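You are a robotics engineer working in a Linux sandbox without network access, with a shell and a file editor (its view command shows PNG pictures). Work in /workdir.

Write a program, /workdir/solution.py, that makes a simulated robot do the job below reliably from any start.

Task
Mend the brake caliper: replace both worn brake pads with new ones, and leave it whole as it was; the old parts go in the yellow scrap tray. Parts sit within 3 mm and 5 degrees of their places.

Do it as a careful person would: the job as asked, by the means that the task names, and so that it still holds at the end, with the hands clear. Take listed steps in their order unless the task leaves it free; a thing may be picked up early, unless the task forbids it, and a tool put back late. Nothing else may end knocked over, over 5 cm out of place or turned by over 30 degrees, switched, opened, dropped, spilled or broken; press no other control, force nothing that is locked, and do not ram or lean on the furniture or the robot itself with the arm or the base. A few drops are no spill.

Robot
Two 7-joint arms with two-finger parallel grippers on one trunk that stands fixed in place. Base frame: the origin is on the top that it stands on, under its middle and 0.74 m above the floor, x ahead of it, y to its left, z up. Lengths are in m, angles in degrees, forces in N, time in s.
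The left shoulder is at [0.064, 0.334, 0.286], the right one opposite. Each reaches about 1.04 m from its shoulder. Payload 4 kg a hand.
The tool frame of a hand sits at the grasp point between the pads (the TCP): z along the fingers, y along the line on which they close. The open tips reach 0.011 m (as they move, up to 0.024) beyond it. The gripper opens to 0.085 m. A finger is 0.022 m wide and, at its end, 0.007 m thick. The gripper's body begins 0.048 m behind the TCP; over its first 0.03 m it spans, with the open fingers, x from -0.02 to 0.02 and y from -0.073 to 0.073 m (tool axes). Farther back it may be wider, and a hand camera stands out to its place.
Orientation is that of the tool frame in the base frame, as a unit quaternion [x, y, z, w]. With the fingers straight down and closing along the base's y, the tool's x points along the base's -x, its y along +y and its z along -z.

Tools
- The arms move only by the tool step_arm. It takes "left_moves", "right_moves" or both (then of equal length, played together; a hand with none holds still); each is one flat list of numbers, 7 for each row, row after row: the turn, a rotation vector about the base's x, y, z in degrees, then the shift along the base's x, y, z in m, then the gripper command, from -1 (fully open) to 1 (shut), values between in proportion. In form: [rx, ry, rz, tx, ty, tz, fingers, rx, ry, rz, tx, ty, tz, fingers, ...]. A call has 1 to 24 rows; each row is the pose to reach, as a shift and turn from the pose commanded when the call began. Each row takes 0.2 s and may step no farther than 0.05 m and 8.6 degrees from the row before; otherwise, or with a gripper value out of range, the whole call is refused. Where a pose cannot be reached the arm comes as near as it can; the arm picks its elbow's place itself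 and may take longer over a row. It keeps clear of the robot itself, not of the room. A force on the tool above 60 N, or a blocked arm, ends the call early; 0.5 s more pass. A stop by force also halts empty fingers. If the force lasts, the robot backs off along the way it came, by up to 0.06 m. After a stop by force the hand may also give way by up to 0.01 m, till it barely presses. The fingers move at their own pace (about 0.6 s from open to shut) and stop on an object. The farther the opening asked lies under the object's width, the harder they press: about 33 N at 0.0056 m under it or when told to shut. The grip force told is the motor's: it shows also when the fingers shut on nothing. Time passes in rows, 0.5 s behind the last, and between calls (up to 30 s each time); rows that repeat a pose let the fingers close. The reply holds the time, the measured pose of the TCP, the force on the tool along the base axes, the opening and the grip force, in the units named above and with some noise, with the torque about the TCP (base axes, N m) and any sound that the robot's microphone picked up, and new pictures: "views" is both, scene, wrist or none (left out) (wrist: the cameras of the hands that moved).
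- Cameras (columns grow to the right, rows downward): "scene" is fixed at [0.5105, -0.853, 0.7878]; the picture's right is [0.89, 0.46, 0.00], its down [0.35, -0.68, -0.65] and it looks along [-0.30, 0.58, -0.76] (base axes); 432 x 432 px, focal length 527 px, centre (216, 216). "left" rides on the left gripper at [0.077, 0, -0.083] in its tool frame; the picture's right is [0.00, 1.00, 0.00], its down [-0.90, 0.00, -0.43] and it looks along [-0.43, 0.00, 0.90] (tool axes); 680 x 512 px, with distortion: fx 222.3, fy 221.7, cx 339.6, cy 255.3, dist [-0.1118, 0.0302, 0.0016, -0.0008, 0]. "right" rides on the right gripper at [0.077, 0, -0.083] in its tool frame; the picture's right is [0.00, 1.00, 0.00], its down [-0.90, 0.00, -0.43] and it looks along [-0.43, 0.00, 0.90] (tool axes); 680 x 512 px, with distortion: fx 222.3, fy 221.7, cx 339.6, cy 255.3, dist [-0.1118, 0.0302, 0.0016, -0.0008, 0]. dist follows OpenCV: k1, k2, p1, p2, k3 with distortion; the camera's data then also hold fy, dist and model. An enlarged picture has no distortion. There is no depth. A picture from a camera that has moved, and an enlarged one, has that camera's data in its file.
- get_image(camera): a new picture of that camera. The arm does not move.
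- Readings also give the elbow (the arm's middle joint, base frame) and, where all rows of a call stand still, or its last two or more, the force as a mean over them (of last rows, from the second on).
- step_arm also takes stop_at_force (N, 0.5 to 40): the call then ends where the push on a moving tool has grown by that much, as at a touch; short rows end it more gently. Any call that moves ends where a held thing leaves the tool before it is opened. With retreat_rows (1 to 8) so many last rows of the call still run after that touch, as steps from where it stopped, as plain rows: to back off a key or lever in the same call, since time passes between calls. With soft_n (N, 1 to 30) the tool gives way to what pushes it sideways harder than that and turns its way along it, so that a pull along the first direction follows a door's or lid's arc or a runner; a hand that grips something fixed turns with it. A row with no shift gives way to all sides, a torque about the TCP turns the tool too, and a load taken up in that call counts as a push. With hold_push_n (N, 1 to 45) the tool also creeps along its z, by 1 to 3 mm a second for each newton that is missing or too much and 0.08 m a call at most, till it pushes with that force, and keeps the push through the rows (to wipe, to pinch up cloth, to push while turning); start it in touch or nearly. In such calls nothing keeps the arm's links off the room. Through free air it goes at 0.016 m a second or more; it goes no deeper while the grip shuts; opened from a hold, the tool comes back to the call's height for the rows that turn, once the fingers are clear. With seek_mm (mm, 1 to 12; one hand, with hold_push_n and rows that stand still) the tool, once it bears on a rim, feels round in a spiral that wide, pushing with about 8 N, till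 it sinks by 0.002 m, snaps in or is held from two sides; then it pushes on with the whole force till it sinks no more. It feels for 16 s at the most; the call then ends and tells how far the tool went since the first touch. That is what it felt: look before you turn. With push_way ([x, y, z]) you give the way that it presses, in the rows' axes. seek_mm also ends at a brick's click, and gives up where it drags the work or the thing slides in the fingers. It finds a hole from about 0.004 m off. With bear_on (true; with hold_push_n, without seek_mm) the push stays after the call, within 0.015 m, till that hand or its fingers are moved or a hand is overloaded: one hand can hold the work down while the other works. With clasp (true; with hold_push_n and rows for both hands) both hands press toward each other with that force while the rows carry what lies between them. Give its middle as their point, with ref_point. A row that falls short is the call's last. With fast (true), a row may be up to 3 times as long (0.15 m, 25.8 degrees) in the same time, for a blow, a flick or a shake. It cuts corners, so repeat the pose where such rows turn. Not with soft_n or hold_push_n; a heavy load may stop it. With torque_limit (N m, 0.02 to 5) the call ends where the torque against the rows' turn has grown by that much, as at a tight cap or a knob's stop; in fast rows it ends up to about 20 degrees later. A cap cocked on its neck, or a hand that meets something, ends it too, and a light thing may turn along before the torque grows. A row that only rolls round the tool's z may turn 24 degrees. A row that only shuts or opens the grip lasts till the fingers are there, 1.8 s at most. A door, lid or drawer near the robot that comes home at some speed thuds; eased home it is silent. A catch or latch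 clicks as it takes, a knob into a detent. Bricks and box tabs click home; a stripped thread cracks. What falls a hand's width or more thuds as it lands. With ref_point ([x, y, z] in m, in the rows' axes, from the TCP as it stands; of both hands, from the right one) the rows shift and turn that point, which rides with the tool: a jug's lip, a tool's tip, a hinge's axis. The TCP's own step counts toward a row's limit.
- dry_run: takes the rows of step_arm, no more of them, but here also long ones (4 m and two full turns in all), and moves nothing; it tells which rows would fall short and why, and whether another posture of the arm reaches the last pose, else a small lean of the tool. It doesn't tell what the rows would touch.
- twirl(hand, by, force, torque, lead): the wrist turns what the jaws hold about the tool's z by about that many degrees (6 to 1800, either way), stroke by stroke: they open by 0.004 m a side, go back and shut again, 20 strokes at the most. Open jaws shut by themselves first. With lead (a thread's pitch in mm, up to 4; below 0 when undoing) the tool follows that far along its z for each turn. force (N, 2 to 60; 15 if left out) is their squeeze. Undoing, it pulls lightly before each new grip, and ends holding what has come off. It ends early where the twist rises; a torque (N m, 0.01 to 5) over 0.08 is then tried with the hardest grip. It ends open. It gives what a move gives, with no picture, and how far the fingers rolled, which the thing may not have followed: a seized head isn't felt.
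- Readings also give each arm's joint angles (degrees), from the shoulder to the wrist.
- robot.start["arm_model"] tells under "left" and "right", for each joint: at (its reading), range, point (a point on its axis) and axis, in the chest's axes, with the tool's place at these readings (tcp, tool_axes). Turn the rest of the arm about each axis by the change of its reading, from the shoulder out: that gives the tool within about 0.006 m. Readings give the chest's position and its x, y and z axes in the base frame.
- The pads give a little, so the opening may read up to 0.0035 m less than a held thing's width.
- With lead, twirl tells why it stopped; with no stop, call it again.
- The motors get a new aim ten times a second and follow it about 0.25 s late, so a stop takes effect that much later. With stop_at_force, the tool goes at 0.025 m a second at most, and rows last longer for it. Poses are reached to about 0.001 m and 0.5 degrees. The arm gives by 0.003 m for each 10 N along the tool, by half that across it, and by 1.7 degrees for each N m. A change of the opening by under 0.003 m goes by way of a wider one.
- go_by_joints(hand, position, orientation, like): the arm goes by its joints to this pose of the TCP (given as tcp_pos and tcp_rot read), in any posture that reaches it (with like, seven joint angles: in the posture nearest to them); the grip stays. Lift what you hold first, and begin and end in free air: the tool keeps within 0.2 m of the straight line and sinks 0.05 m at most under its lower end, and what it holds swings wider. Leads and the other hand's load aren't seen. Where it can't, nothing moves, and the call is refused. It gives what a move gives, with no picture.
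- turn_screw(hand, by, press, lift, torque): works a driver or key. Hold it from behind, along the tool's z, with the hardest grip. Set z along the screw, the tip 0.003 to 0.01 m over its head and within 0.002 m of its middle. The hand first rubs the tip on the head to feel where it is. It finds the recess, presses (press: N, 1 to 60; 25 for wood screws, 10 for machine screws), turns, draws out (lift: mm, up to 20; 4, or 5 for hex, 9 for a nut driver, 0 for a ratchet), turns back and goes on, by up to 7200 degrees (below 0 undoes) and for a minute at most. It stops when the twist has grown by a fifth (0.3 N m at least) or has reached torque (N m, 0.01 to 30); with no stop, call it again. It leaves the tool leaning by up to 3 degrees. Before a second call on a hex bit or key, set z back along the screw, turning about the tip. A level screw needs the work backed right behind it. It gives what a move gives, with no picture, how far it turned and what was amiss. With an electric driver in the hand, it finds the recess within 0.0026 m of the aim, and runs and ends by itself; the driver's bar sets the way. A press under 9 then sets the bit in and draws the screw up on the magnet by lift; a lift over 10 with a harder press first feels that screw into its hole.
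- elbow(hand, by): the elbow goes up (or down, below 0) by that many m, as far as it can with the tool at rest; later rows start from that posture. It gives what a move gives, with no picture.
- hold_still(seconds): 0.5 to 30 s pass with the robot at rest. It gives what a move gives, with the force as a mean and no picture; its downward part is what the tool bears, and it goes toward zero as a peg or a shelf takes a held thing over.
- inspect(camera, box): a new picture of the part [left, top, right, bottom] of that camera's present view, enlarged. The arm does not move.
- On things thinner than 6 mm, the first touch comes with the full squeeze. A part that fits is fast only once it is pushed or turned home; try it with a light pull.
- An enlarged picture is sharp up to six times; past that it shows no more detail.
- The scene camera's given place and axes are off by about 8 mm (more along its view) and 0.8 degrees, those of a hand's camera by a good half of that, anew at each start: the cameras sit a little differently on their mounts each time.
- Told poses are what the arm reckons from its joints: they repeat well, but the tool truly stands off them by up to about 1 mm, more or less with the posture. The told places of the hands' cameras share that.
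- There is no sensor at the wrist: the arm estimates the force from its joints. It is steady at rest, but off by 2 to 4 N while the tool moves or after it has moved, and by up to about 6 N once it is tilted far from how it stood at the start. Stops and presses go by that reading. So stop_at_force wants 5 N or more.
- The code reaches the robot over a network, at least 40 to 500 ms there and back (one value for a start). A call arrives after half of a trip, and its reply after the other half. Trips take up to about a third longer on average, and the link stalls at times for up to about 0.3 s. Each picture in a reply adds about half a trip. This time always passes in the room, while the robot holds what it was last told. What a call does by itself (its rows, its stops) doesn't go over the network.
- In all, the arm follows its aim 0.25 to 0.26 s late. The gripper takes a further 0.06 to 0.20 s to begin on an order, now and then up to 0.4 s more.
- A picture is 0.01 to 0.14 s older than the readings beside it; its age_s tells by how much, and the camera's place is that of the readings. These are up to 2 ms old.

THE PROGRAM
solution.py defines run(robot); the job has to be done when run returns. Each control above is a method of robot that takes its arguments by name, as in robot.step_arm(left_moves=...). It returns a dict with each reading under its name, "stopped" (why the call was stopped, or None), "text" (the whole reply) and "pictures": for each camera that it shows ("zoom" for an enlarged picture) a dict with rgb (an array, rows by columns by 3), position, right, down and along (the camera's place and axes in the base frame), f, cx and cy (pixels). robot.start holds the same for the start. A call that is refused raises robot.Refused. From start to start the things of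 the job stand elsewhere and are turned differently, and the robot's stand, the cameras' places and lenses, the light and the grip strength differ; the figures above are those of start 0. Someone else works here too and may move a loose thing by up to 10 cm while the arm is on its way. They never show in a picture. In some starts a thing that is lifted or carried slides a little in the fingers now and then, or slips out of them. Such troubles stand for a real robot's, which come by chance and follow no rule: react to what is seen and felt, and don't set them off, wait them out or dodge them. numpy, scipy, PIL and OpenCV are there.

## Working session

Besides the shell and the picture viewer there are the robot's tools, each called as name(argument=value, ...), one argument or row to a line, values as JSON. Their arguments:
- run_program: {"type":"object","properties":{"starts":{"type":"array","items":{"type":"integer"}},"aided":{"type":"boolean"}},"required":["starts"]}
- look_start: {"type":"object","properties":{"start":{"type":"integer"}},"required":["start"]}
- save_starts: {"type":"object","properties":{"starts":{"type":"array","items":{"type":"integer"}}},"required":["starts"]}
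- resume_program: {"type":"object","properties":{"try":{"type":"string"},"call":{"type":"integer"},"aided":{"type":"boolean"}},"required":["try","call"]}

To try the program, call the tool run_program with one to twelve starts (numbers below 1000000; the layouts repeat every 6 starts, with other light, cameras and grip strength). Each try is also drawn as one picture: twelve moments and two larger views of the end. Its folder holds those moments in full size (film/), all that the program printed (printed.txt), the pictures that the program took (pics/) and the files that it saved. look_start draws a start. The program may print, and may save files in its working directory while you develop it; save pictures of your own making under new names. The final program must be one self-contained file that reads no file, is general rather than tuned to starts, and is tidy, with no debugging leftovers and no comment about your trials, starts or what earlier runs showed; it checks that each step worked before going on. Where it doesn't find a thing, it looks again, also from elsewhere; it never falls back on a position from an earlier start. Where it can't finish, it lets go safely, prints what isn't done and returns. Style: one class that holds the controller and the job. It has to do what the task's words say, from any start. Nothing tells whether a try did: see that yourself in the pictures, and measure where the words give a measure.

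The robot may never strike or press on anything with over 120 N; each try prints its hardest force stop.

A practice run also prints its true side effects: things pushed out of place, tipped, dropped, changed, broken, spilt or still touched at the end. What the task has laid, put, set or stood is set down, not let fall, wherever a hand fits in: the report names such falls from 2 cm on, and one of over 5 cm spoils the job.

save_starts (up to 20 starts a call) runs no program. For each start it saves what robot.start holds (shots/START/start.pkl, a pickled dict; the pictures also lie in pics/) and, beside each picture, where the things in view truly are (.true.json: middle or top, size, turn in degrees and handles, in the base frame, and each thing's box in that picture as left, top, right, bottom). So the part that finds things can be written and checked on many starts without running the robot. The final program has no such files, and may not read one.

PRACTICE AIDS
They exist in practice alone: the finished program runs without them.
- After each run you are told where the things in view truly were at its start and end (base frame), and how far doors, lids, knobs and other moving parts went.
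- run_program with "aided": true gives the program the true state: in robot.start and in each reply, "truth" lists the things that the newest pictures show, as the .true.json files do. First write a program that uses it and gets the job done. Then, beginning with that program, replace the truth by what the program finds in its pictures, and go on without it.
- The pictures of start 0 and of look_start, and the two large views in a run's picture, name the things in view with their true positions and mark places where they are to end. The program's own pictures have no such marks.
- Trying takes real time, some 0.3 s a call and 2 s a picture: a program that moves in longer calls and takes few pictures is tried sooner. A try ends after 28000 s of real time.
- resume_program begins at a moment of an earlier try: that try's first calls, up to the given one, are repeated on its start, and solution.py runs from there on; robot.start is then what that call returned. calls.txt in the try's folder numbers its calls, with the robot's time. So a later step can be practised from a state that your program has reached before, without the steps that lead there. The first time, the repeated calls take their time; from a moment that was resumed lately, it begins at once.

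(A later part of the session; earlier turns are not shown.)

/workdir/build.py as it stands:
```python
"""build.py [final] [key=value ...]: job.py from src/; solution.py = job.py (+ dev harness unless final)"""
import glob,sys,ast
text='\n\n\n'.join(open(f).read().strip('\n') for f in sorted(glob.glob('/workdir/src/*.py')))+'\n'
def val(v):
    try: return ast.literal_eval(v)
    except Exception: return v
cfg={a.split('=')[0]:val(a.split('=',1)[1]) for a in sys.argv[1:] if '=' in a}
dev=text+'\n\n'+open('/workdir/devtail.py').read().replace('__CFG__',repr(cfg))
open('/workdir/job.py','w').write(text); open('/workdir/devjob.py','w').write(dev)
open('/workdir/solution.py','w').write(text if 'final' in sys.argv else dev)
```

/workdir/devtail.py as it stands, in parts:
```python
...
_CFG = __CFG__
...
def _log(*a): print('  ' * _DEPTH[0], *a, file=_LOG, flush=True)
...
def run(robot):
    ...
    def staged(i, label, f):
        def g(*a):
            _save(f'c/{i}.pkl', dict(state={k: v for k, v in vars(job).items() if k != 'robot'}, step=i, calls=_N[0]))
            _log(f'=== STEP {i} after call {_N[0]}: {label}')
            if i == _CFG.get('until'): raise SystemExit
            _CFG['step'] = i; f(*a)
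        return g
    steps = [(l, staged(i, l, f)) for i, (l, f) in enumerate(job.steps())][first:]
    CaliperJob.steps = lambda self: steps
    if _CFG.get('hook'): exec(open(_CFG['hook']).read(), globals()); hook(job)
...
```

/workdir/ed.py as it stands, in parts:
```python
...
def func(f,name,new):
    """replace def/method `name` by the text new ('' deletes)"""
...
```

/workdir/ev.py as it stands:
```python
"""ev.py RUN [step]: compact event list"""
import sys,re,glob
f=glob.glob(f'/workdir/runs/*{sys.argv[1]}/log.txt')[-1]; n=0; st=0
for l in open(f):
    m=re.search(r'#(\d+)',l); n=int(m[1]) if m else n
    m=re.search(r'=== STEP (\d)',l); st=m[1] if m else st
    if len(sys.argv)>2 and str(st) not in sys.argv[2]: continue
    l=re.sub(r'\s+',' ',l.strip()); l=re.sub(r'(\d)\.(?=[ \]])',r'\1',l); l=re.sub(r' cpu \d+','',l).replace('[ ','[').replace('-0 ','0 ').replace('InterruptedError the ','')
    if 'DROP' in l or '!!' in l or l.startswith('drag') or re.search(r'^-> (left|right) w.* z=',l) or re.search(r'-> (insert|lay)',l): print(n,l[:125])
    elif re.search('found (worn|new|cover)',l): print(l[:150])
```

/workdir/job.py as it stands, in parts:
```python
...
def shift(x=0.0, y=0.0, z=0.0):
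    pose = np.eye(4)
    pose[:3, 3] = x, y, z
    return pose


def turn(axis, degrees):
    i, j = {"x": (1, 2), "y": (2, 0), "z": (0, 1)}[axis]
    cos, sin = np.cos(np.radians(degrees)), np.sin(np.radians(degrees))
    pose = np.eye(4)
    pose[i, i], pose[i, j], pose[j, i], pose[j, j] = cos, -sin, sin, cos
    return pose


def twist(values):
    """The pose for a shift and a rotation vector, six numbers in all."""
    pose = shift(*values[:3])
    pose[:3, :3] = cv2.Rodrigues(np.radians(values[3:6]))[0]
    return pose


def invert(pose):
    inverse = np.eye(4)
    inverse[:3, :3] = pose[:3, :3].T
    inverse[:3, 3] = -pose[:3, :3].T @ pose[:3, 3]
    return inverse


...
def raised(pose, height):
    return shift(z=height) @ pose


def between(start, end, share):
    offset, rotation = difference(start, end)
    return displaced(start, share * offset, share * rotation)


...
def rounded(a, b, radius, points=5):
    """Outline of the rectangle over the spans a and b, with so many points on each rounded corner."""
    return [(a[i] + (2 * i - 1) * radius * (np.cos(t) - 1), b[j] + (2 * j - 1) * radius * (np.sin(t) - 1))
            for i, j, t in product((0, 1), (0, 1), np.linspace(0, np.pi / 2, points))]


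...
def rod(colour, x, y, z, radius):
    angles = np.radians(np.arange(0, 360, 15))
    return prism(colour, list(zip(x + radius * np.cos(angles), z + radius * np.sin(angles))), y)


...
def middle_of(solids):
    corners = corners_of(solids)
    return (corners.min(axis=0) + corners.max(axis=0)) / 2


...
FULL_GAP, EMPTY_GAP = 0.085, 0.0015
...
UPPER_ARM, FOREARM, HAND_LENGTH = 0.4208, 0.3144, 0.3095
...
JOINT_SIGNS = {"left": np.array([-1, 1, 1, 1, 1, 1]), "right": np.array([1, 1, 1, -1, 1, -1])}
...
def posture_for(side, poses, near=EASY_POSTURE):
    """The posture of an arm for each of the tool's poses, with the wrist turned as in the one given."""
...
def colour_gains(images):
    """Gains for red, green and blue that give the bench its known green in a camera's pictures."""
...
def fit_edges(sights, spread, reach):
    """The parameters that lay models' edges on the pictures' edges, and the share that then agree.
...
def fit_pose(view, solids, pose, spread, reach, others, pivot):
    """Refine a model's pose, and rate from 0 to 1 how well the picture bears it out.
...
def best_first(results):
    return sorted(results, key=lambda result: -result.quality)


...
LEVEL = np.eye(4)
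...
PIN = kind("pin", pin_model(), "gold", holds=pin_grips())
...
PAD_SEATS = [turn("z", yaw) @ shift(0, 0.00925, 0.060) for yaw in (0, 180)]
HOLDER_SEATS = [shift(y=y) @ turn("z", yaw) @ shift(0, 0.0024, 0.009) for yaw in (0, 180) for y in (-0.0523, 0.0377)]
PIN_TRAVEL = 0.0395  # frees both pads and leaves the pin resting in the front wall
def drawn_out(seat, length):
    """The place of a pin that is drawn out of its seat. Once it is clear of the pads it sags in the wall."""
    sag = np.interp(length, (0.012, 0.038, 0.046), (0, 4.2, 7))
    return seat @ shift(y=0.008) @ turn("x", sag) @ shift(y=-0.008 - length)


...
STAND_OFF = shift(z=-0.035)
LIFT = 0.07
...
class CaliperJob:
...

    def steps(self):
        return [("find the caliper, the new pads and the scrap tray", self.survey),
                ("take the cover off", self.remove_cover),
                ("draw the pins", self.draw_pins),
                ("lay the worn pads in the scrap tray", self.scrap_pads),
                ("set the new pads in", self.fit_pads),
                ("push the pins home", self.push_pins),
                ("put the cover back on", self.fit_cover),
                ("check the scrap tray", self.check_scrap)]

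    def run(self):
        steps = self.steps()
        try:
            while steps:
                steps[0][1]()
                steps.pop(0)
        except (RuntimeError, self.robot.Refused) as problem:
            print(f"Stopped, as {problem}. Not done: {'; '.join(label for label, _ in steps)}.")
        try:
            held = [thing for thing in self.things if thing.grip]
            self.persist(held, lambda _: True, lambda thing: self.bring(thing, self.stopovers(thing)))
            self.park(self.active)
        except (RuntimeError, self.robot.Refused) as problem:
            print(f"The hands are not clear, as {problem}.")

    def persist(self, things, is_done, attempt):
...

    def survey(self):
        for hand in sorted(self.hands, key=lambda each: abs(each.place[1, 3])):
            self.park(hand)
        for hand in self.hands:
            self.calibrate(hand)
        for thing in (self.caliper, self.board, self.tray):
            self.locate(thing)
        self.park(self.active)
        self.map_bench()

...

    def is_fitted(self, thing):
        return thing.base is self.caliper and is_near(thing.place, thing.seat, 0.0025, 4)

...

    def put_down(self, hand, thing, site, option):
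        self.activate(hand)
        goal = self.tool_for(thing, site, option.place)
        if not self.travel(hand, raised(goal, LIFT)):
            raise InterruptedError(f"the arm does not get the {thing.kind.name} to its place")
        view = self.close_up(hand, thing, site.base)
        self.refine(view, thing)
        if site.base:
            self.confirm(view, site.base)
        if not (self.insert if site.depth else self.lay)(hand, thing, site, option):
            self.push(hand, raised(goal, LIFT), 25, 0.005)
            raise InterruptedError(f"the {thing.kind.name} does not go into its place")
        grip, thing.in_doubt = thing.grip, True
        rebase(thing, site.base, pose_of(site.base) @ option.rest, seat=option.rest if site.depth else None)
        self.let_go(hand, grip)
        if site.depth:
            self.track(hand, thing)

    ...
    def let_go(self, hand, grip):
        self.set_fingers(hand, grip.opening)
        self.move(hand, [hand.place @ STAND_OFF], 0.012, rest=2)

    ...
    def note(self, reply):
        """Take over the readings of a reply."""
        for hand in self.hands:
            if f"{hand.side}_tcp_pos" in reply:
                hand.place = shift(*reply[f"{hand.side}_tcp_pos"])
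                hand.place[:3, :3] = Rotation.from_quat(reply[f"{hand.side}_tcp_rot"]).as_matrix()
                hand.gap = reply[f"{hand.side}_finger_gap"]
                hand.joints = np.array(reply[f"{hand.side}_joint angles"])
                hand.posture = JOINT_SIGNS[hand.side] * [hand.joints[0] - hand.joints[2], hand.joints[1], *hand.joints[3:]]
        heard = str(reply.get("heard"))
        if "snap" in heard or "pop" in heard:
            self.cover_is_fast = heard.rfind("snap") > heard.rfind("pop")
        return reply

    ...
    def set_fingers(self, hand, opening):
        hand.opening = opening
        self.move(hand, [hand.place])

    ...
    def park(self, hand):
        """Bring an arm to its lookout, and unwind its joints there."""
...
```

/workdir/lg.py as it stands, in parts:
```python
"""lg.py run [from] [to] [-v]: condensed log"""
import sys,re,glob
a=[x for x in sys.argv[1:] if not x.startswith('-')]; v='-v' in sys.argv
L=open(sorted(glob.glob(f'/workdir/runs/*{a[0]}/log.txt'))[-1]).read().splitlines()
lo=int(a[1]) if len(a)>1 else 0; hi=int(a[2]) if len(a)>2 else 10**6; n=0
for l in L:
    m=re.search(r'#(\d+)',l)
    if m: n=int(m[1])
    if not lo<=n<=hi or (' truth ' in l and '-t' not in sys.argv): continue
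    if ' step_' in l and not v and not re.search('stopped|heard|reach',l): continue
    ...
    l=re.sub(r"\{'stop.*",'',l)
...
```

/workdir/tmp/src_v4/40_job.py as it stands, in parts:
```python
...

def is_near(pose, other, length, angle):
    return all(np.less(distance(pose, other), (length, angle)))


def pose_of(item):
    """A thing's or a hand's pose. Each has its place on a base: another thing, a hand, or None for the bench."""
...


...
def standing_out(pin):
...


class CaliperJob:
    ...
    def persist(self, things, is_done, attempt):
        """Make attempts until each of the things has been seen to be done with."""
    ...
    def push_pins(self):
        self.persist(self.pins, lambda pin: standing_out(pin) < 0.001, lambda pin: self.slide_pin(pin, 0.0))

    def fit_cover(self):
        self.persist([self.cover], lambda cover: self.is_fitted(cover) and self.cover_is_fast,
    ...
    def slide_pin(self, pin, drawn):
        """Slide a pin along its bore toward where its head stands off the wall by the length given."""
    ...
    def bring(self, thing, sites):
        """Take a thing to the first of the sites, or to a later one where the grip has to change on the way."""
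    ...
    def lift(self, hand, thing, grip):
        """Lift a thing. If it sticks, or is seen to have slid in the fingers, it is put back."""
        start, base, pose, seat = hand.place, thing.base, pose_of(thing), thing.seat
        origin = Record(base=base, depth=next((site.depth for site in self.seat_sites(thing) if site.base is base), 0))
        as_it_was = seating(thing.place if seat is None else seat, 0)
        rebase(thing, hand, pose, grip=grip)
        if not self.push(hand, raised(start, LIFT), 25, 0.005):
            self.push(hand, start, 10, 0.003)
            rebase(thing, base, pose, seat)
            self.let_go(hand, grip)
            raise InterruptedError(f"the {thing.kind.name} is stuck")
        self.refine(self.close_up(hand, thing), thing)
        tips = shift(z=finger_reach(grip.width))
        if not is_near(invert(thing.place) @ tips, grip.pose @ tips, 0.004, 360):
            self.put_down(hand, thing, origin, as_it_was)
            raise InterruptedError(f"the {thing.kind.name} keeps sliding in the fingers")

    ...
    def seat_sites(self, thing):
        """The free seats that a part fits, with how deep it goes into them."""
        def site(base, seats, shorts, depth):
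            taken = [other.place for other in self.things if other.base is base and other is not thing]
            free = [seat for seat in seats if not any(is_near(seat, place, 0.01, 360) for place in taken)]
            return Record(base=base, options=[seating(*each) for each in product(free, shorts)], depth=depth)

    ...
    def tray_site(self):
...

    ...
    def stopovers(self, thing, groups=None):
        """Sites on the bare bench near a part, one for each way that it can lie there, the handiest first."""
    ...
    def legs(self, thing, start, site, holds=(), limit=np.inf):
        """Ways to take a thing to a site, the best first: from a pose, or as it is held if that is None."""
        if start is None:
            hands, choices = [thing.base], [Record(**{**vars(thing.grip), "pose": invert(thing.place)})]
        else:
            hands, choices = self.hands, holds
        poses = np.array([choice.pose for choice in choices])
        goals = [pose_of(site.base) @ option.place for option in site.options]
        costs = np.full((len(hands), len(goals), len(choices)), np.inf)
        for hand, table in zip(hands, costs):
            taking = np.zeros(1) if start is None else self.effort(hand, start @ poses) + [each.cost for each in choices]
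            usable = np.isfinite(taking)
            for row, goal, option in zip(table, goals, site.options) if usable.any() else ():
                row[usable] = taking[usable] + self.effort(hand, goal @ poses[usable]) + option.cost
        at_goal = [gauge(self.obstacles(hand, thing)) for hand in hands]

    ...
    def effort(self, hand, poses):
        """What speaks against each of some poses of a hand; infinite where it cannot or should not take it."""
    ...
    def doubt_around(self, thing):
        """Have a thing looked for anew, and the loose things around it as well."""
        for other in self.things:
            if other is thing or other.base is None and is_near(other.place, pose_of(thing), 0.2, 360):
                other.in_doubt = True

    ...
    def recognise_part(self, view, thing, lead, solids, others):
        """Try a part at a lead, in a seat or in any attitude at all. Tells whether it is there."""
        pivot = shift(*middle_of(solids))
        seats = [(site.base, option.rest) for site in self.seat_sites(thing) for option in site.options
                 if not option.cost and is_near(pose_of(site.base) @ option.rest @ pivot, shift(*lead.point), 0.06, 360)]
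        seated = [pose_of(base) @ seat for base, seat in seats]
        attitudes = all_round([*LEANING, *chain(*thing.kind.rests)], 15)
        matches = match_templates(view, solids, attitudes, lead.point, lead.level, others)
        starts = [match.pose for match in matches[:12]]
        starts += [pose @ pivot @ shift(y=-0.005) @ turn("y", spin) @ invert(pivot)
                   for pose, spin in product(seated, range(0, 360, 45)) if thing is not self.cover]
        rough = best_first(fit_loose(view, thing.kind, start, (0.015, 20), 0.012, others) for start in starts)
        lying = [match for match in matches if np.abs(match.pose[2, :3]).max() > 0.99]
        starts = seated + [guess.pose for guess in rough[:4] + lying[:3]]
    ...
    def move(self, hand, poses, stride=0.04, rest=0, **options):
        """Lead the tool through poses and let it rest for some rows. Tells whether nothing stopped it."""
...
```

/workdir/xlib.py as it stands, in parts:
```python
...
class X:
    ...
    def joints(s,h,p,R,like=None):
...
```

View /workdir/runs/035_start73/film.png

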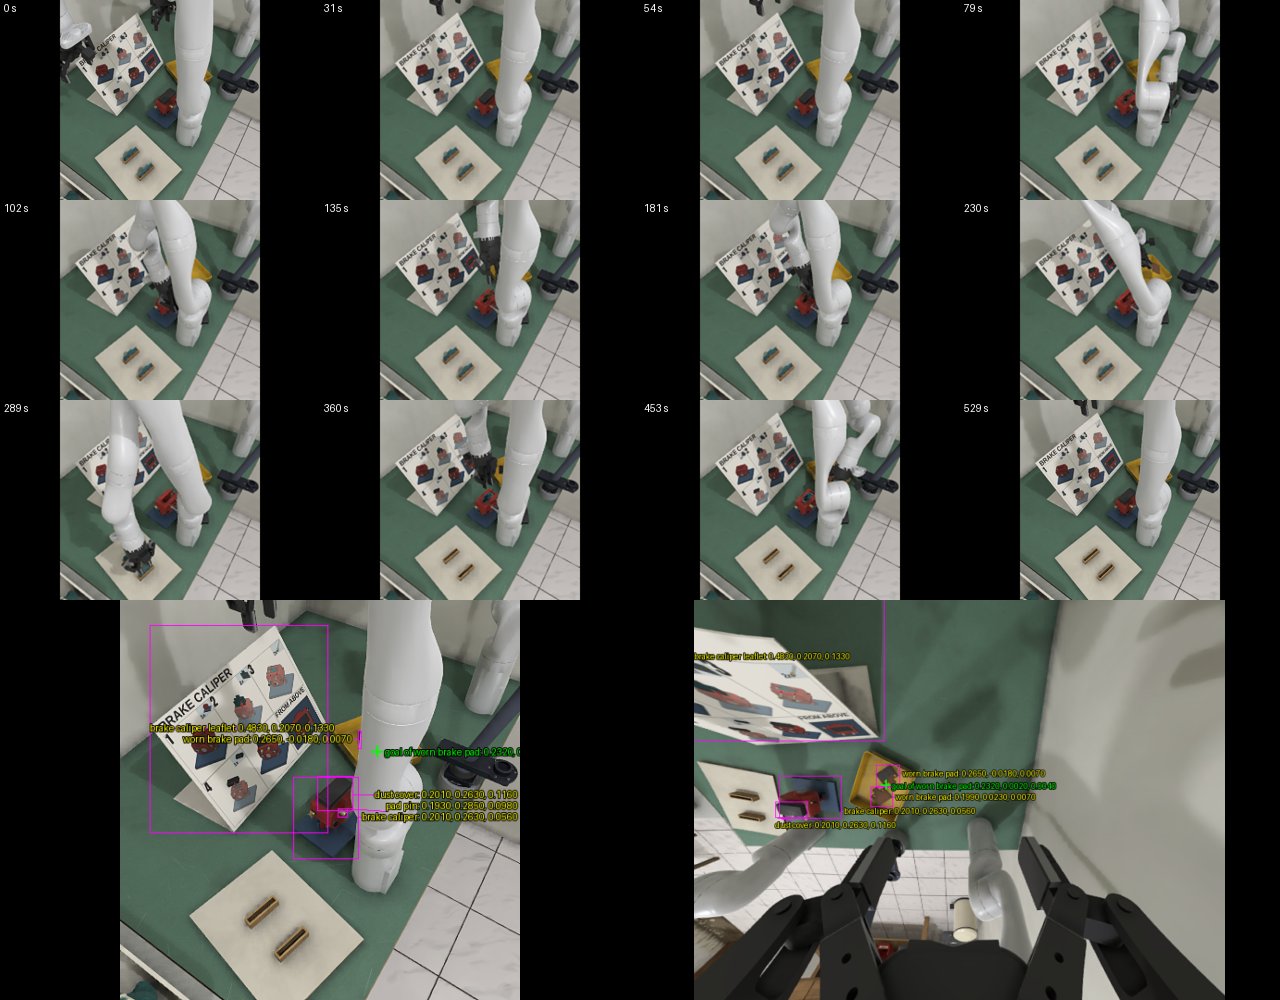

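```bash
cd /workdir && python3 lg.py 035_start71 205 300 -v 2>/dev/null | cut -c1-220 | head -150
```

```text
#205 refine caliper ok q=0.93 cm=0.97 q0=0.93 d=[-0.4 -1.4 -1 -0 -0 0.1] place=[201 250.9 -1.1 -0.1 0.3 -98.2]
#206 refine pin FAIL q=0.71 cm=0.91 q0=0.71 d=[-0.1 0.3 -0.3 0.9 0.3 0.1] place=[-21.1 -46.3 97.7 0.7 -0 0.3]
spot left pin
-> spot False cpu 0
#207 step_10 l t=411.8 p=[140.3 255.2 264.3] F=[-0.6 -0.5 1.4] gap=20.9
#208 hold_0 r t=413.1 p=[360 -249.9 469.3] F=[-1.7 0.8 0.4] gap=85.3 seconds=0.5
#209 refine caliper ok q=0.90 cm=0.95 q0=0.90 d=[-2 1.5 0.9 0.1 0.3 0] place=[202.9 252.7 -0.1 0.2 0.4 -98.1]
#210 refine pin ok q=0.87 cm=0.80 q0=0.86 d=[0.7 -0 -0.2 0.3 -0 0.6] place=[-20.4 -46.3 97.5 1.1 -0 0.9]
slide_pin pin
plan_stroke pin
-> left [5 -13 18] z [-23 -42 -88] cost=2.7 0.0 cpu 2
grasp left pin
#211 step_19 l t=423.6 p=[159.8 265.7 145.2] F=[0.5 -1.9 1.2] gap=20.9
#212 step_1 l t=424.6 p=[159.9 265.6 145.2] F=[0.0 -1.7 1.1] gap=20.9
#213 refine caliper ok q=0.79 cm=0.92 q0=0.79 d=[2.8 2.1 0.6 0.1 -0.3 -0.4] place=[204.5 249.6 0.5 0 -0 -98.5]
#213 refine pin ok q=0.83 cm=0.83 q0=0.83 d=[-0.3 -0.5 0 -0.1 0 0] place=[-20.7 -46.3 97.6 1 -0 0.9]
#214 step_5 l t=429.3 p=[155.5 269 133.5] F=[-0.5 -0.1 0.3] gap=20.9 saf=10
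#215 refine caliper ok q=0.90 cm=0.99 q0=0.90 d=[-0.5 -0.3 0.5 0 -0 0.4] place=[204.2 250.1 1 0 -0 -98.1]
#215 refine pin ok q=0.85 cm=0.89 q0=0.84 d=[-0.1 -0.6 0.4 -0.9 0 -0.1] place=[-20.8 -46.3 98 0.1 0 0.8]
#216 step_5 l t=433.9 p=[147.8 273.7 116.4] F=[-0.6 -0.1 -0.4] gap=20.9 saf=10
#217 step_1 l t=435.2 p=[147.9 273.7 116.5] F=[-0.4 0.8 -0.5] gap=11.5
#218 step_1 l t=436.3 p=[148.2 274.2 116.5] F=[-1.0 0.2 0.0] gap=11.5 saf=15
#219 step_16 l t=438.5 p=[154.3 273.6 117.1] F=[-0.4 0.4 3.9] gap=11.5 saf=8 TOUCH7
#220 step_1 l t=439.9 p=[154.1 273.8 116.3] F=[0.2 -0.7 0.8] gap=20.2
#221 step_5 l t=441.7 p=[167 263 147.5] F=[-0.2 -1.1 0.2] gap=20.2
#222 refine caliper ok q=0.90 cm=0.96 q0=0.90 d=[0.8 0.6 -0.2 -0 -0 -0.5] place=[204.7 249.3 0.7 -0 -0 -98.7]
#222 refine pin ok q=0.86 cm=0.76 q0=0.86 d=[0.3 -0.4 -0.4 0.7 -0.1 -0.5] place=[-21.2 -40.2 98 0 0 -0.3]
!! InterruptedError a pin does not slide as far as it should
slide_pin pin
plan_stroke pin
-> left [0 -13 16] z [-0 -42 -91] cost=1.1 0.0 cpu 1
grasp left pin
#223 step_2 l t=446.7 p=[167 263.2 187.1] F=[-0.2 -0.2 -0.4] gap=20.2
#224 step_22 l t=451.9 p=[169 275.1 186.6] F=[0.2 0.8 0.6] gap=20.2
#225 step_3 l t=453.4 p=[169.2 276.1 186.7] F=[-0.9 -0.9 1.4] gap=20.2
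#226 step_8 l t=455.7 p=[170.2 276.8 146.5] F=[0.5 0.6 0.7] gap=20.2 saf=15
#227 step_1 l t=456.7 p=[170.3 276.7 146.7] F=[0.5 0.3 0.4] gap=20.2
#228 refine caliper ok q=0.83 cm=0.96 q0=0.83 d=[-0.9 -2.6 -0.7 -0 0.1 0.4] place=[202.3 250.6 0 0.1 0.1 -98.2]
#228 refine pin FAIL q=0.59 cm=0.85 q0=0.59 d=[0.1 0.4 -0 0 0 1] place=[-21.1 -40.2 98 0 0 0.7]
#229 step_6 l t=460.1 p=[161.1 277.4 133] F=[-0.2 -0.2 1.5] gap=20.2 saf=10
#230 refine caliper ok q=0.83 cm=0.95 q0=0.83 d=[0.3 0.4 0.1 0 -0.1 -0] place=[202.7 250.2 0.1 0 0 -98.2]
#230 refine pin FAIL q=0.60 cm=0.78 q0=0.60 d=[0 0.4 0 -0 0 -0] place=[-21.1 -40.2 98 0 0 0.7]
#231 step_6 l t=463.4 p=[151.9 278.3 114.4] F=[-0.4 -0.6 0.9] gap=20.2 saf=10
#232 step_1 l t=464.6 p=[152.1 278.3 114.6] F=[-0.9 -1.0 1.2] gap=11.2
#233 step_1 l t=465.7 p=[152 278.5 114.4] F=[0.1 0.2 3.4] gap=11.2 saf=15
#234 step_12 l t=469.0 p=[162.1 277.1 114.7] F=[-0.8 -0.9 4.1] gap=11.2 saf=8 TOUCH12
#235 step_1 l t=470.2 p=[161.9 277.1 113.7] F=[0.4 0.6 1.3] gap=20.9
#236 step_5 l t=472.0 p=[176.6 274.4 145.9] F=[0.7 0.4 1.0] gap=20.9
#237 refine caliper ok q=0.84 cm=0.97 q0=0.84 d=[-0.2 0.2 0 0 0.1 -0] place=[202.9 250.4 0.1 0.2 0 -98.3]
#237 refine pin FAIL q=0.64 cm=0.75 q0=0.64 d=[0 1.1 -0 0 0 0.6] place=[-21 -30 98 0 0 0.6]
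locate pin
#238 step_4 l t=475.0 p=[150.5 262.7 263.5] F=[0.1 -0.2 0.7] gap=20.9
#239 hold_0 r t=476.3 p=[360 -249.9 469.3] F=[-0.6 2.3 0.5] gap=85.3 seconds=0.5
#240 refine caliper ok q=0.90 cm=0.95 q0=0.90 d=[-1.1 -1.9 -1.4 -0.2 -0 0.1] place=[201.1 251.8 -1.3 0 0.2 -98.1]
#241 refine pin ok q=0.80 cm=0.82 q0=0.80 d=[0.4 0.3 -0 -0 -0 -1.2] place=[-20.6 -30 98 0 0 -0.6]
slide_pin pin
plan_stroke pin
-> left [9 -13 16] z [-50 -9 -86] cost=2.5 0.0 cpu 2
grasp left pin
#242 step_4 l t=484.1 p=[110.6 217.6 136.1] F=[-0.7 0.2 -0.5] gap=20.9
#243 step_1 l t=485.1 p=[110.6 217.6 136.1] F=[-0.4 -0.2 0.0] gap=20.9
#244 refine caliper ok q=0.94 cm=0.96 q0=0.94 d=[0.4 1.3 0.9 -0.2 -0.1 0.3] place=[202.3 251.1 -0.4 -0.2 0.2 -97.8]
#244 refine pin FAIL q=0.92 cm=0.95 q0=0.92 d=[-0.4 -0.5 0.7 -0.8 -0 -0.4] place=[20.1 -69.7 94 4.8 0 -0.8]
#245 step_5 l t=488.0 p=[114.2 223.6 125.9] F=[-0.7 -1.1 -0.6] gap=20.9 saf=10
#246 refine caliper ok q=0.95 cm=0.97 q0=0.95 d=[-0.2 0.1 0.1 0 0.1 0] place=[202.4 251.3 -0.3 -0.1 0.3 -97.8]
#246 refine pin FAIL q=0.95 cm=0.95 q0=0.95 d=[0.1 -0.6 -0 0 0 -0] place=[20.2 -69.7 94 4.8 0 -0.9]
#247 step_6 l t=491.2 p=[115.3 233.8 108.8] F=[-1.5 -0.8 0.3] gap=20.9 saf=10
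#248 step_1 l t=492.8 p=[115.1 234.2 108.9] F=[-2.4 -0.7 0.7] gap=11.5
#249 step_3 l t=494.3 p=[116.4 233 113.3] F=[-0.6 -1.7 0.4] gap=11.5 saf=15
#250 step_22 l t=499.5 p=[148.6 228.2 113.3] F=[-0.5 -0.5 -0.2] gap=11.5 saf=8
#251 step_10 l t=501.9 p=[155.8 227.6 113.3] F=[-3.0 -0.5 -0.4] gap=11.5 saf=8 TOUCH8
#252 step_1 l t=503.7 p=[155.9 227.6 113.3] F=[-2.0 -0.5 0.0] gap=20.9
#253 step_5 l t=505.5 p=[156 210.4 143.3] F=[-2.7 -0.9 0.4] gap=20.9
#254 refine caliper ok q=0.80 cm=0.96 q0=0.80 d=[-0.2 -0.2 0 0.2 0.1 -0] place=[202.2 251.5 -0.3 0.1 0.1 -97.8]
#254 refine pin FAIL q=0.78 cm=0.91 q0=0.78 d=[-0.2 0.6 0 0 0 -0.2] place=[20.8 -30 98 0 0 -0.2]
locate pin
#255 step_3 l t=508.2 p=[112.1 192.4 245.6] F=[-0.4 -0.8 -0.6] gap=20.9
#256 hold_0 r t=509.5 p=[360 -249.8 469.3] F=[-0.5 0.9 0.8] gap=85.3 seconds=0.5
#257 refine caliper ok q=0.94 cm=0.96 q0=0.94 d=[0.7 -0.7 -0.8 -0.3 -0.1 -0.3] place=[201.4 250.9 -1 -0.2 0.2 -98.1]
#258 refine pin ok q=0.88 cm=0.82 q0=0.88 d=[0 0.1 -0 0 -0 -0.3] place=[20.8 -30 98 0 0 -0.5]
=== STEP 6 after call 258: put the cover back on
bring cover
route cover
-> left w=36 cost=0.4 z=[-25 43 -87] to caliper [0 0 106] up [0 0 100] z [7 50 -87] cpu 0
grasp left cover
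#259 step_9 l t=515.7 p=[51.9 177.5 98.2] F=[-2.2 -0.3 2.1] gap=44.6
#260 step_9 l t=518.4 p=[52.7 176.9 57.7] F=[-0.8 0.5 0.3] gap=44.6 saf=15
#261 step_1 l t=519.4 p=[52.8 176.8 57.9] F=[-0.3 0.4 -0.3] gap=44.6
#262 refine cover FAIL q=0.00 cm=0.00 q0=0.00 d=[-0.2 5.9 0 -0 0 -2.2] place=[38.7 200.7 0 -0 -0 -60]
!! InterruptedError the cover is not seen where it should be
locate cover
#263 step_4 l t=521.8 p=[49.1 189.8 186.9] F=[-0.4 1.3 -0.2] gap=44.6
#264 hold_0 r t=523.1 p=[360 -249.8 469.3] F=[-1.4 1.4 0.3] gap=85.3 seconds=0.5
#265 refine cover FAIL q=0.00 cm=0.00 q0=0.00 d=[0 0 -0 0 0 0] place=[38.7 200.7 0 -0 -0 -60]
spot left cover
#267 found cover q=0.82 [-18 127 10] up [-0 -0 100] cpu 10 TRUE (-16 126 10 y-17 t0)
#268 refine cover ok q=0.74 cm=1.00 q0=0.74 d=[-1.3 -0.2 -2 0.5 -0 -0.1] place=[-18.7 127 0 -0 0 -17.2]
bring cover
route cover
-> right w=36 cost=0.0 z=[0 0 -100] to bench [20 120 0] up [0 0 100] z [-0 -0 -100] cpu 0
grasp right cover
#269 step_13 l t=539.3 p=[359.8 250.9 470.3] F=[-0.3 0.7 -0.4] gap=44.6
#270 step_19 r t=544.7 p=[-18.2 127.6 101.7] F=[-0.5 0.4 0.9] gap=45.4
#271 step_9 r t=547.3 p=[-18.8 127 60.8] F=[-1.5 1.0 2.0] gap=45.4 saf=15
#272 step_1 r t=549.0 p=[-19.5 126.2 60] F=[-0.1 1.4 0.6] gap=45.4
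#273 refine cover ok q=0.91 cm=1.00 q0=0.91 d=[1.4 -0.4 0.1 -0.3 0.9 -0.1] place=[-17.4 126.3 0 -0 0 -17.4]
#274 step_5 r t=551.6 p=[-16.7 126.5 46.6] F=[-1.0 1.0 2.5] gap=45.4 saf=10
#275 refine cover ok q=0.89 cm=0.99 q0=0.89 d=[0.1 -0 0.3 -0 0 0] place=[-17.3 126.2 0 -0 0 -17.4]
#276 step_6 r t=554.5 p=[-17.8 126.1 25.8] F=[-1.0 0.4 1.9] gap=45.4 saf=10
#277 step_1 r t=556.3 p=[-17.8 126.3 26.3] F=[-0.7 0.1 1.4] gap=36.0
lift right cover
#278 step_15 r t=560.2 p=[-17.8 125.5 96.8] F=[-0.1 0.5 -0.9] gap=36.0 saf=25
#279 refine cover ok q=0.93 cm=0.99 q0=0.93 d=[0.1 -0.2 0.4 -0.2 0.6 -0] place=[0.5 0.1 25.9 179.7 -0.1 1.3]
route cover
-> right w=36 cost=0.0 held to bench [20 120 0] up [0 0 100] z [-1 -1 -100] cpu 0
put_down right cover
#280 step_22 r t=567.1 p=[8.9 123.3 123.4] F=[-1.0 1.2 0.7] gap=36.0
#281 step_10 r t=569.9 p=[21.2 120.7 135.4] F=[-1.6 1.6 0.5] gap=36.0
#282 step_8 r t=572.3 p=[20.4 120.1 96.2] F=[-1.5 1.2 1.8] gap=36.0 saf=15
#283 refine cover ok q=0.92 cm=0.99 q0=0.92 d=[-0.1 -0.2 -3.3 -0.6 0.6 -0.1] place=[0.3 0.3 29.2 179.1 0 2.2]
lay right cover
#284 step_12 r t=576.1 p=[20.6 120.1 37.4] F=[-1.4 1.8 1.4] gap=36.0 saf=10
#285 step_7 r t=578.2 p=[20.3 120.5 30] F=[-1.1 0.9 2.0] gap=36.0 saf=6 TOUCH6
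#286 step_1 r t=579.4 p=[20.3 120.6 30] F=[-0.4 0.5 1.2] gap=44.6
#287 step_5 r t=581.2 p=[20.9 121.6 64.6] F=[-1.7 1.1 -0.9] gap=44.6
locate cover
#288 step_5 r t=583.0 p=[97.4 119.6 171.7] F=[-1.5 2.6 0.3] gap=44.6
#289 hold_0 r t=584.4 p=[97.2 119.8 171.5] F=[-0.8 2.9 1.5] gap=44.6 seconds=0.5
#290 refine cover ok q=0.91 cm=1.00 q0=0.91 d=[-0.7 0.9 -0.8 0.3 1.9 -0.3] place=[20.7 119.5 0 -0 -0 -150.3]
bring cover
route cover
-> left w=79 cost=1.4 z=[-9 15 -98] to caliper [0 0 106] up [0 0 100] z [-18 2 -98] cpu 0
grasp left cover
#291 step_22 r t=590.5 p=[371.2 -195.5 437.9] F=[-0.8 1.5 1.2] gap=44.6
#292 step_3 r t=591.9 p=[360.2 -250.2 470.1] F=[0.5 2.5 0.6] gap=44.6
#293 step_22 l t=597.3 p=[166.2 57.9 252] F=[0.4 -0.9 0.7] gap=85.0
#294 step_12 l t=600.5 p=[25 113.5 155.5] F=[-0.3 0.4 -0.2] gap=85.0
#295 step_2 l t=601.8 p=[24 112.4 94] F=[-0.3 -0.4 0.8] gap=85.0
#296 step_8 l t=604.3 p=[25.6 112.8 55.3] F=[-1.9 -0.2 -0.4] gap=85.0 saf=15
#297 step_1 l t=605.2 p=[25.6 112.3 55.6] F=[-0.5 -0.1 -0.7] gap=85.0
#298 refine cover ok q=0.90 cm=0.98 q0=0.90 d=[2.3 0.1 0.6 0.6 -0.3 0.1] place=[18.8 118.4 0 -0 -0 -150.1]
#299 step_6 l t=608.0 p=[20.8 113.8 39.8] F=[-0.5 1.2 0.5] gap=85.0 saf=10
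#300 refine cover ok q=0.83 cm=0.97 q0=0.83 d=[-0.1 -0.3 0.6 0.7 -0.2 -0.1] place=[18.7 118.7 0 -0 -0 -150.2]
```

```bash
cd /workdir && python3 ev.py 035_start73 2>/dev/null | cut -c1-200 | head -80
```

```text
27 -> left w=36 cost=0.4 z=[6 50 -87] to bench [40 200 0] up [0 0 100] z [-25 43 -87]
132 -> left w=22 cost=0.8 z=[-42 6 -91] to scrap tray [-23 53 6] up [0 87 50] z [-50 -29 -82]
151 -> left w=22 cost=0.3 z=[-42 6 -91] to scrap tray [-22 -27 6] up [0 -87 50] z [-49 -29 -82]
171 -> left w=22 cost=0.3 z=[-26 6 -96] to caliper [0 9 60] up [0 0 100] z [-26 3 -97]
190 -> left w=22 cost=0.3 z=[25 -6 -97] to caliper [0 -9 60] up [0 0 100] z [-26 4 -97]
291 -> left w=36 cost=0.4 z=[-25 43 -87] to caliper [0 0 106] up [0 0 100] z [7 50 -86]
```

```bash
cd /workdir && python3 build.py limit=1500 && awk 'length>120 {print FILENAME":"FNR": "length": "$0}' src/*.py | cut -c1-190; python3 - <<'E'
import ast,re
src=open('/workdir/job.py').read()
t=ast.parse(src)
names=[]
for n in t.body:
    if isinstance(n,(ast.FunctionDef,ast.ClassDef)): names.append(n.name)
    elif isinstance(n,ast.Assign):
        for x in ast.walk(n.targets[0]):
            if isinstance(x,ast.Name): names.append(x.id)
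    elif isinstance(n,(ast.Import,ast.ImportFrom)):
        names+= [a.asname or a.name for a in n.names]
    if isinstance(n,ast.ClassDef): names+=[m.name for m in n.body if isinstance(m,ast.FunctionDef)]
print('unused', [n for n in names if len(re.findall(r'\b'+n+r'\b',src))<2])
for f in ast.walk(t):
    if isinstance(f,ast.FunctionDef):
        st={x.id for x in ast.walk(f) if isinstance(x,ast.Name) and isinstance(x.ctx,ast.Store)}|{a.arg for a in f.args.args}
        ld={x.id for x in ast.walk(f) if isinstance(x,ast.Name) and isinstance(x.ctx,ast.Load)}
        u=st-ld-{'_','self'}
        if u: print(f.name,u)
print('no doc', [f.name for f in ast.walk(t) if isinstance(f,ast.FunctionDef) and not ast.get_docstring(f) and f.end_lineno-f.lineno>5])
E
```

```text
src/10_models.py:95: 122:     return [rod("mirror", 0, (-17, 0), 0, 5.5), rod("gold", 0, (-16.95, -0.05), 0, 5.8), rod("grey", 0, (0, 55), 0, 2.75)]
src/10_models.py:106: 122:     rings = np.array([[(x, y, z) for x, y in rounded((inset - 85, 85 - inset), (inset - 100, 100 - inset), 11 - inset, 3)]
src/15_arms.py:23: 121:     bend = np.arccos(np.clip((x * x + y * y + z * z - UPPER_ARM ** 2 - FOREARM ** 2) / (2 * UPPER_ARM * FOREARM), -1, 1))
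src/20_vision.py:180: 121:     strength = np.tanh(contrast / 0.12) * np.tanh(peak / 0.03) * ((peak >= before) & (peak > after) & (contrast > 0.035))
src/20_vision.py:243: 122:     values, share = fit_edges([(view, fingers, lambda each: invert(mount @ twist(each)), ()) for view, fingers in sights],
src/20_vision.py:348: 121:     count, labels, _, centres = cv2.connectedComponentsWithStats(cv2.morphologyEx(mask, cv2.MORPH_OPEN, np.ones((2, 2))))
src/20_vision.py:393: 122:     """A pale card's fit where it stands out best from the bench, with the middle of its lower edge at one of the feet."""
src/40_job.py:133: 129:         self.persist(self.pins, lambda pin: standing_out(pin) > PIN_TRAVEL - 0.0015, lambda pin: self.slide_pin(pin, PIN_TRAVEL))
src/40_job.py:136: 124:         self.persist(self.worn_pads, self.is_in_tray, lambda pad: self.bring(pad, [self.tray_site(), *self.stopovers(pad)]))
src/40_job.py:139: 124:         self.persist(self.new_pads, self.is_fitted, lambda pad: self.bring(pad, self.seat_sites(pad) + self.stopovers(pad)))
src/40_job.py:214: 122:                 self.move(hand, [leg.option.rest @ invert(start) @ hand.place], 0.003, hold_push_n=7, push_way=[0, 0, -1])
src/40_job.py:331: 123:         return [site(self.caliper, PAD_SEATS, [0, 0.006, 0.012], 0.054), site(self.board, HOLDER_SEATS, [0, 0.008], 0.028)]
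src/40_job.py:385: 121:             taking = np.zeros(1) if start is None else self.effort(hand, start @ poses) + [each.cost for each in choices]
src/40_job.py:420: 121:         way = [tool, tool @ between(LEVEL, STAND_OFF, 0.4), tool @ STAND_OFF, raised(tool, LIFT / 3), raised(tool, LIFT)]
src/40_job.py:442: 124:         ways = np.array([[pose_of(pin)] + [on_axis @ shift(y=-out) for out in np.linspace(now, stop, 3)] for stop in stops])
src/40_job.py:541: 123:         hand.gains = colour_gains([hand.lens["rgb"], self.robot.get_image(camera=hand.side)["pictures"][hand.side]["rgb"]])
src/40_job.py:555: 123:         """Note where the bench is bare, where the leaflet stands, and how low the rest of the room is seen to be empty."""
src/40_job.py:624: 121:         best = best_first(fit_pose(view, PIN.solids, base @ drawn_out(pin.seat, out), (0.0003, 0.002, 0.0001, 0.2, 0, 3),
src/40_job.py:689: 122:                           + np.abs(posture_for(hand.side, aims) - hand.posture).max(axis=1) / 100 for hand in self.hands])
src/40_job.py:726: 123:         fits = [fit_pose(view, solids, match.pose @ turn("z", yaw), (0.02, 0.02, 0.003, 0.5, 0.5, 10), 0.02, others, LEVEL)
src/40_job.py:737: 121:                  if not option.cost and is_near(pose_of(site.base) @ option.rest @ pivot, shift(*lead.point), 0.06, 360)]
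src/40_job.py:776: 123:                 hand.posture = JOINT_SIGNS[hand.side] * [hand.joints[0] - hand.joints[2], hand.joints[1], *hand.joints[3:]]
unused ['__init__']
no doc ['clearance', '__init__', 'steps', 'run', 'survey', 'put_down']
```

```bash
cd /workdir && cat ed.py && python3 - <<'E'
import glob
def sub(a,b):
    hits=[f for f in sorted(glob.glob('/workdir/src/*.py')) if a in open(f).read()]
    assert len(hits)==1 and open(hits[0]).read().count(a)==1,(a,hits)
    s=open(hits[0]).read().replace(a,b); open(hits[0],'w').write(s)
sub('''    return [rod("mirror", 0, (-17, 0), 0, 5.5), rod("gold", 0, (-16.95, -0.05), 0, 5.8), rod("grey", 0, (0, 55), 0, 2.75)]''',
'''    return [rod("mirror", 0, (-17, 0), 0, 5.5), rod("gold", 0, (-16.95, -0.05), 0, 5.8),
            rod("grey", 0, (0, 55), 0, 2.75)]''')
sub('''    rings = np.array([[(x, y, z) for x, y in rounded((inset - 85, 85 - inset), (inset - 100, 100 - inset), 11 - inset, 3)]
''','''    rings = np.array([[(x, y, z)
                       for x, y in rounded((inset - 85, 85 - inset), (inset - 100, 100 - inset), 11 - inset, 3)]
''')
sub('''    bend = np.arccos(np.clip((x * x + y * y + z * z - UPPER_ARM ** 2 - FOREARM ** 2) / (2 * UPPER_ARM * FOREARM), -1, 1))
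    swing = np.arctan2(y, x)
''','''    cosine = (x * x + y * y + z * z - UPPER_ARM ** 2 - FOREARM ** 2) / (2 * UPPER_ARM * FOREARM)
    swing, bend = np.arctan2(y, x), np.arccos(np.clip(cosine, -1, 1))
''')
sub('''    strength = np.tanh(contrast / 0.12) * np.tanh(peak / 0.03) * ((peak >= before) & (peak > after) & (contrast > 0.035))
''','''    is_step = (peak >= before) & (peak > after) & (contrast > 0.035)
    strength = np.tanh(contrast / 0.12) * np.tanh(peak / 0.03) * is_step
''')
sub('''    values, share = fit_edges([(view, fingers, lambda each: invert(mount @ twist(each)), ()) for view, fingers in sights],
                              [0.005] * 3 + [0.5] * 3, 0.008)
''','''    sights = [(view, fingers, lambda each: invert(mount @ twist(each)), ()) for view, fingers in sights]
    values, share = fit_edges(sights, [0.005] * 3 + [0.5] * 3, 0.008)
''')
sub('''    count, labels, _, centres = cv2.connectedComponentsWithStats(cv2.morphologyEx(mask, cv2.MORPH_OPEN, np.ones((2, 2))))
''','''    mask = cv2.morphologyEx(mask, cv2.MORPH_OPEN, np.ones((2, 2)))
    count, labels, _, centres = cv2.connectedComponentsWithStats(mask)
''')
sub('''"""A pale card's fit where it stands out best from the bench, with the middle of its lower edge at one of the feet."""''',
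'''"""A pale card's fit where it stands out best from the bench, with its lower edge centred on one of the feet."""''')
sub('''        self.persist(self.pins, lambda pin: standing_out(pin) > PIN_TRAVEL - 0.0015, lambda pin: self.slide_pin(pin, PIN_TRAVEL))
''','''        self.persist(self.pins, lambda pin: standing_out(pin) > PIN_TRAVEL - 0.0015,
                     lambda pin: self.slide_pin(pin, PIN_TRAVEL))
''')
sub('''        self.persist(self.worn_pads, self.is_in_tray, lambda pad: self.bring(pad, [self.tray_site(), *self.stopovers(pad)]))
''','''        self.persist(self.worn_pads, self.is_in_tray,
                     lambda pad: self.bring(pad, [self.tray_site()] + self.stopovers(pad)))
''')
sub('''        self.persist(self.new_pads, self.is_fitted, lambda pad: self.bring(pad, self.seat_sites(pad) + self.stopovers(pad)))
''','''        self.persist(self.new_pads, self.is_fitted,
                     lambda pad: self.bring(pad, self.seat_sites(pad) + self.stopovers(pad)))
''')
sub('''        self.persist(self.pins, lambda pin: standing_out(pin) < 0.001, lambda pin: self.slide_pin(pin, 0.0))
''','''        self.persist(self.pins, lambda pin: standing_out(pin) < 0.001,
                     lambda pin: self.slide_pin(pin, 0.0))
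''')
sub('''                self.move(hand, [leg.option.rest @ invert(start) @ hand.place], 0.003, hold_push_n=7, push_way=[0, 0, -1])
''','''                goal = leg.option.rest @ invert(start) @ hand.place
                self.move(hand, [goal], 0.003, hold_push_n=7, push_way=[0, 0, -1])
''')
sub('''        return [site(self.caliper, PAD_SEATS, [0, 0.006, 0.012], 0.054), site(self.board, HOLDER_SEATS, [0, 0.008], 0.028)]
''','''        return [site(self.caliper, PAD_SEATS, [0, 0.006, 0.012], 0.054),
                site(self.board, HOLDER_SEATS, [0, 0.008], 0.028)]
''')
sub('''        poses = np.array([choice.pose for choice in choices])
''','''        poses, extras = np.array([choice.pose for choice in choices]), [choice.cost for choice in choices]
''')
sub('''self.effort(hand, start @ poses) + [each.cost for each in choices]''','''self.effort(hand, start @ poses) + extras''')
sub('''        ways = np.array([[pose_of(pin)] + [on_axis @ shift(y=-out) for out in np.linspace(now, stop, 3)] for stop in stops])
''','''        ways = np.array([[pose_of(pin)] + [on_axis @ shift(y=-out) for out in np.linspace(now, stop, 3)]
                         for stop in stops])
''')
sub('''        hand.gains = colour_gains([hand.lens["rgb"], self.robot.get_image(camera=hand.side)["pictures"][hand.side]["rgb"]])
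        sights = []
''','''        picture = self.robot.get_image(camera=hand.side)["pictures"][hand.side]
        hand.gains, sights = colour_gains([hand.lens["rgb"], picture["rgb"]]), []
''')
sub('''"""Note where the bench is bare, where the leaflet stands, and how low the rest of the room is seen to be empty."""''',
'''"""Note where the bench is bare, where the leaflet stands, and how far down the rest is seen to be empty."""''')
sub('''        best = best_first(fit_pose(view, PIN.solids, base @ drawn_out(pin.seat, out), (0.0003, 0.002, 0.0001, 0.2, 0, 3),
                                   0.004, others, shift(y=0.008 + out))
''','''        best = best_first(fit_pose(view, PIN.solids, base @ drawn_out(pin.seat, out),
                                   (0.0003, 0.002, 0.0001, 0.2, 0, 3), 0.004, others, shift(y=0.008 + out))
''')
sub('''                          + np.abs(posture_for(hand.side, aims) - hand.posture).max(axis=1) / 100 for hand in self.hands])
''','''                          + np.abs(posture_for(hand.side, aims) - hand.posture).max(axis=1) / 100
                          for hand in self.hands])
''')
sub('''        fits = [fit_pose(view, solids, match.pose @ turn("z", yaw), (0.02, 0.02, 0.003, 0.5, 0.5, 10), 0.02, others, LEVEL)
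                for match, yaw in product(matches, (0, 180))]
''','''        starts = [match.pose @ turn("z", yaw) for match, yaw in product(matches, (0, 180))]
        fits = [fit_pose(view, solids, start, (0.02, 0.02, 0.003, 0.5, 0.5, 10), 0.02, others, LEVEL)
                for start in starts]
''')
sub('''        pivot = shift(*middle_of(solids))
        seats = [(site.base, option.rest) for site in self.seat_sites(thing) for option in site.options
                 if not option.cost and is_near(pose_of(site.base) @ option.rest @ pivot, shift(*lead.point), 0.06, 360)]
''','''        pivot = shift(*middle_of(solids))
        seats = [(site.base, option.rest) for site in self.seat_sites(thing) for option in site.options
                 if not option.cost and is_near(pose_of(site.base) @ option.rest @ pivot, shift(*lead.point), 0.06)]
''')
sub('def is_near(pose, other, length, angle):','def is_near(pose, other, length, angle=360):')
import re
f='/workdir/src/40_job.py'; s=open(f).read(); print(re.findall(r'.*, 360\).*',s)); 
s=s.replace('0.004, 360)','0.004)').replace('0.01, 360)','0.01)').replace('0.2, 360)','0.2)'); open(f,'w').write(s)
E
grep -n "360)" src/40_job.py; grep -n "let_go" src/40_job.py
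```

```text
def sub(f,*pairs):
    f='/workdir/'+f; s=open(f).read()
    for a,b in zip(pairs[::2],pairs[1::2]):
        assert s.count(a)==1,(s.count(a),a); s=s.replace(a,b)
    open(f,'w').write(s)
def func(f,name,new):
    """replace def/method `name` by the text new ('' deletes)"""
    import re
    f='/workdir/'+f; L=open(f).read().split('\n')
    i=next(k for k,l in enumerate(L) if re.match(r'( {4})?def '+name+r'\(',l)); ind=len(L[i])-len(L[i].lstrip())
    j=next((k for k in range(i+1,len(L)) if L[k].strip() and len(L[k])-len(L[k].lstrip())<=ind),len(L))
    if L[i-1].strip().startswith('@'): i-=1
    if new:
        while not L[j-1].strip(): j-=1
    L[i:j]=new.strip('\n').split('\n') if new else []
    open(f,'w').write('\n'.join(L))
['        if not is_near(invert(thing.place) @ tips, grip.pose @ tips, 0.004, 360):', '            free = [seat for seat in seats if not any(is_near(seat, place, 0.01, 360) for place in taken)]', '            if other is thing or other.base is None and is_near(other.place, pose_of(thing), 0.2, 360):']
26:def is_near(pose, other, length, angle=360):
186:            self.let_go(hand, grip)
242:        self.let_go(hand, grip)
255:            self.let_go(hand, grip)
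277:        self.let_go(hand, grip)
321:    def let_go(self, hand, grip):
```

```bash
cd /workdir && python3 - <<'E'
from ed import sub,func
f='src/40_job.py'
func(f,'run','''
    def run(self):
        """Do the steps in their order. However that ends, get the hands clear."""
        steps = self.steps()
        try:
            while steps:
                steps[0][1]()
                steps.pop(0)
        except Exception as problem:
            print(f"Stopped: {problem}. Not done: {'; '.join(label for label, _ in steps)}.")
        try:
            self.stand_clear()
        except Exception as problem:
            print(f"The hands are not clear: {problem}.")
''')
sub(f,'''    def is_fitted(self, thing):
''','''    def stand_clear(self):
        """Set down what is carried, let go of anything else, and bring the arms to their lookouts."""
        carried = [thing for thing in self.things if thing.grip]
        if carried:
            self.persist(carried, lambda _: True, lambda thing: self.bring(thing, self.stopovers(thing)))
        elif not self.active.opening:
            self.let_go(self.active, min(self.active.gap + 0.009, FULL_GAP))
        self.park(self.active)

    def is_fitted(self, thing):
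''',
'''    def let_go(self, hand, grip):
        self.set_fingers(hand, grip.opening)
''','''    def let_go(self, hand, opening):
        self.set_fingers(hand, opening)
''',
'''    def survey(self):
''','''    def survey(self):
        """From the lookouts, get to know the cameras, the fixtures and the room that is left around them."""
''',
'''    def put_down(self, hand, thing, site, option):
''','''    def put_down(self, hand, thing, site, option):
        """Carry a thing to its place on a site, measure both once more, and leave it there."""
''',
'''    def steps(self):
''','''    def steps(self):
        """What has to be done, and the method that does it."""
''',
'''        way = [tool, tool @ between(LEVEL, STAND_OFF, 0.4), tool @ STAND_OFF, raised(tool, LIFT / 3), raised(tool, LIFT)]
''','''        way = [tool @ between(LEVEL, STAND_OFF, share) for share in (0, 0.4, 1)]
        way += [raised(tool, LIFT / 3), raised(tool, LIFT)]
''',
'''                hand.joints = np.array(reply[f"{hand.side}_joint angles"])
                hand.posture = JOINT_SIGNS[hand.side] * [hand.joints[0] - hand.joints[2], hand.joints[1], *hand.joints[3:]]
''','''                hand.joints = joints = np.array(reply[f"{hand.side}_joint angles"])
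                hand.posture = JOINT_SIGNS[hand.side] * [joints[0] - joints[2], joints[1], *joints[3:]]
''')
s=open(f).read().replace('self.let_go(hand, grip)','self.let_go(hand, grip.opening)'); open(f,'w').write(s)
sub('devtail.py','''            _CFG['step'] = i; f(*a)
''','''            _CFG['step'] = i
            try: f(*a)
            except Exception: _log('!! STOP', _tb.format_exc()); raise
''')
E
python3 build.py limit=1500 && awk 'length>120 {print FILENAME":"FNR": "length": "$0}' src/*.py; python3 -c "import job" && grep -n "def run" -A16 job.py | head -40
```

```text
961:    def run(self):
962-        """Do the steps in their order. However that ends, get the hands clear."""
963-        steps = self.steps()
964-        try:
965-            while steps:
966-                steps[0][1]()
967-                steps.pop(0)
968-        except Exception as problem:
969-            print(f"Stopped: {problem}. Not done: {'; '.join(label for label, _ in steps)}.")
970-        try:
971-            self.stand_clear()
972-        except Exception as problem:
973-            print(f"The hands are not clear: {problem}.")
974-
975-    def persist(self, things, is_done, attempt):
976-        """Make attempts until each of the things has been seen to be done with."""
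977-        self.setbacks, trouble = [], "the attempts lead nowhere"
--
1748:def run(robot):
1749-    CaliperJob(robot).run()
```

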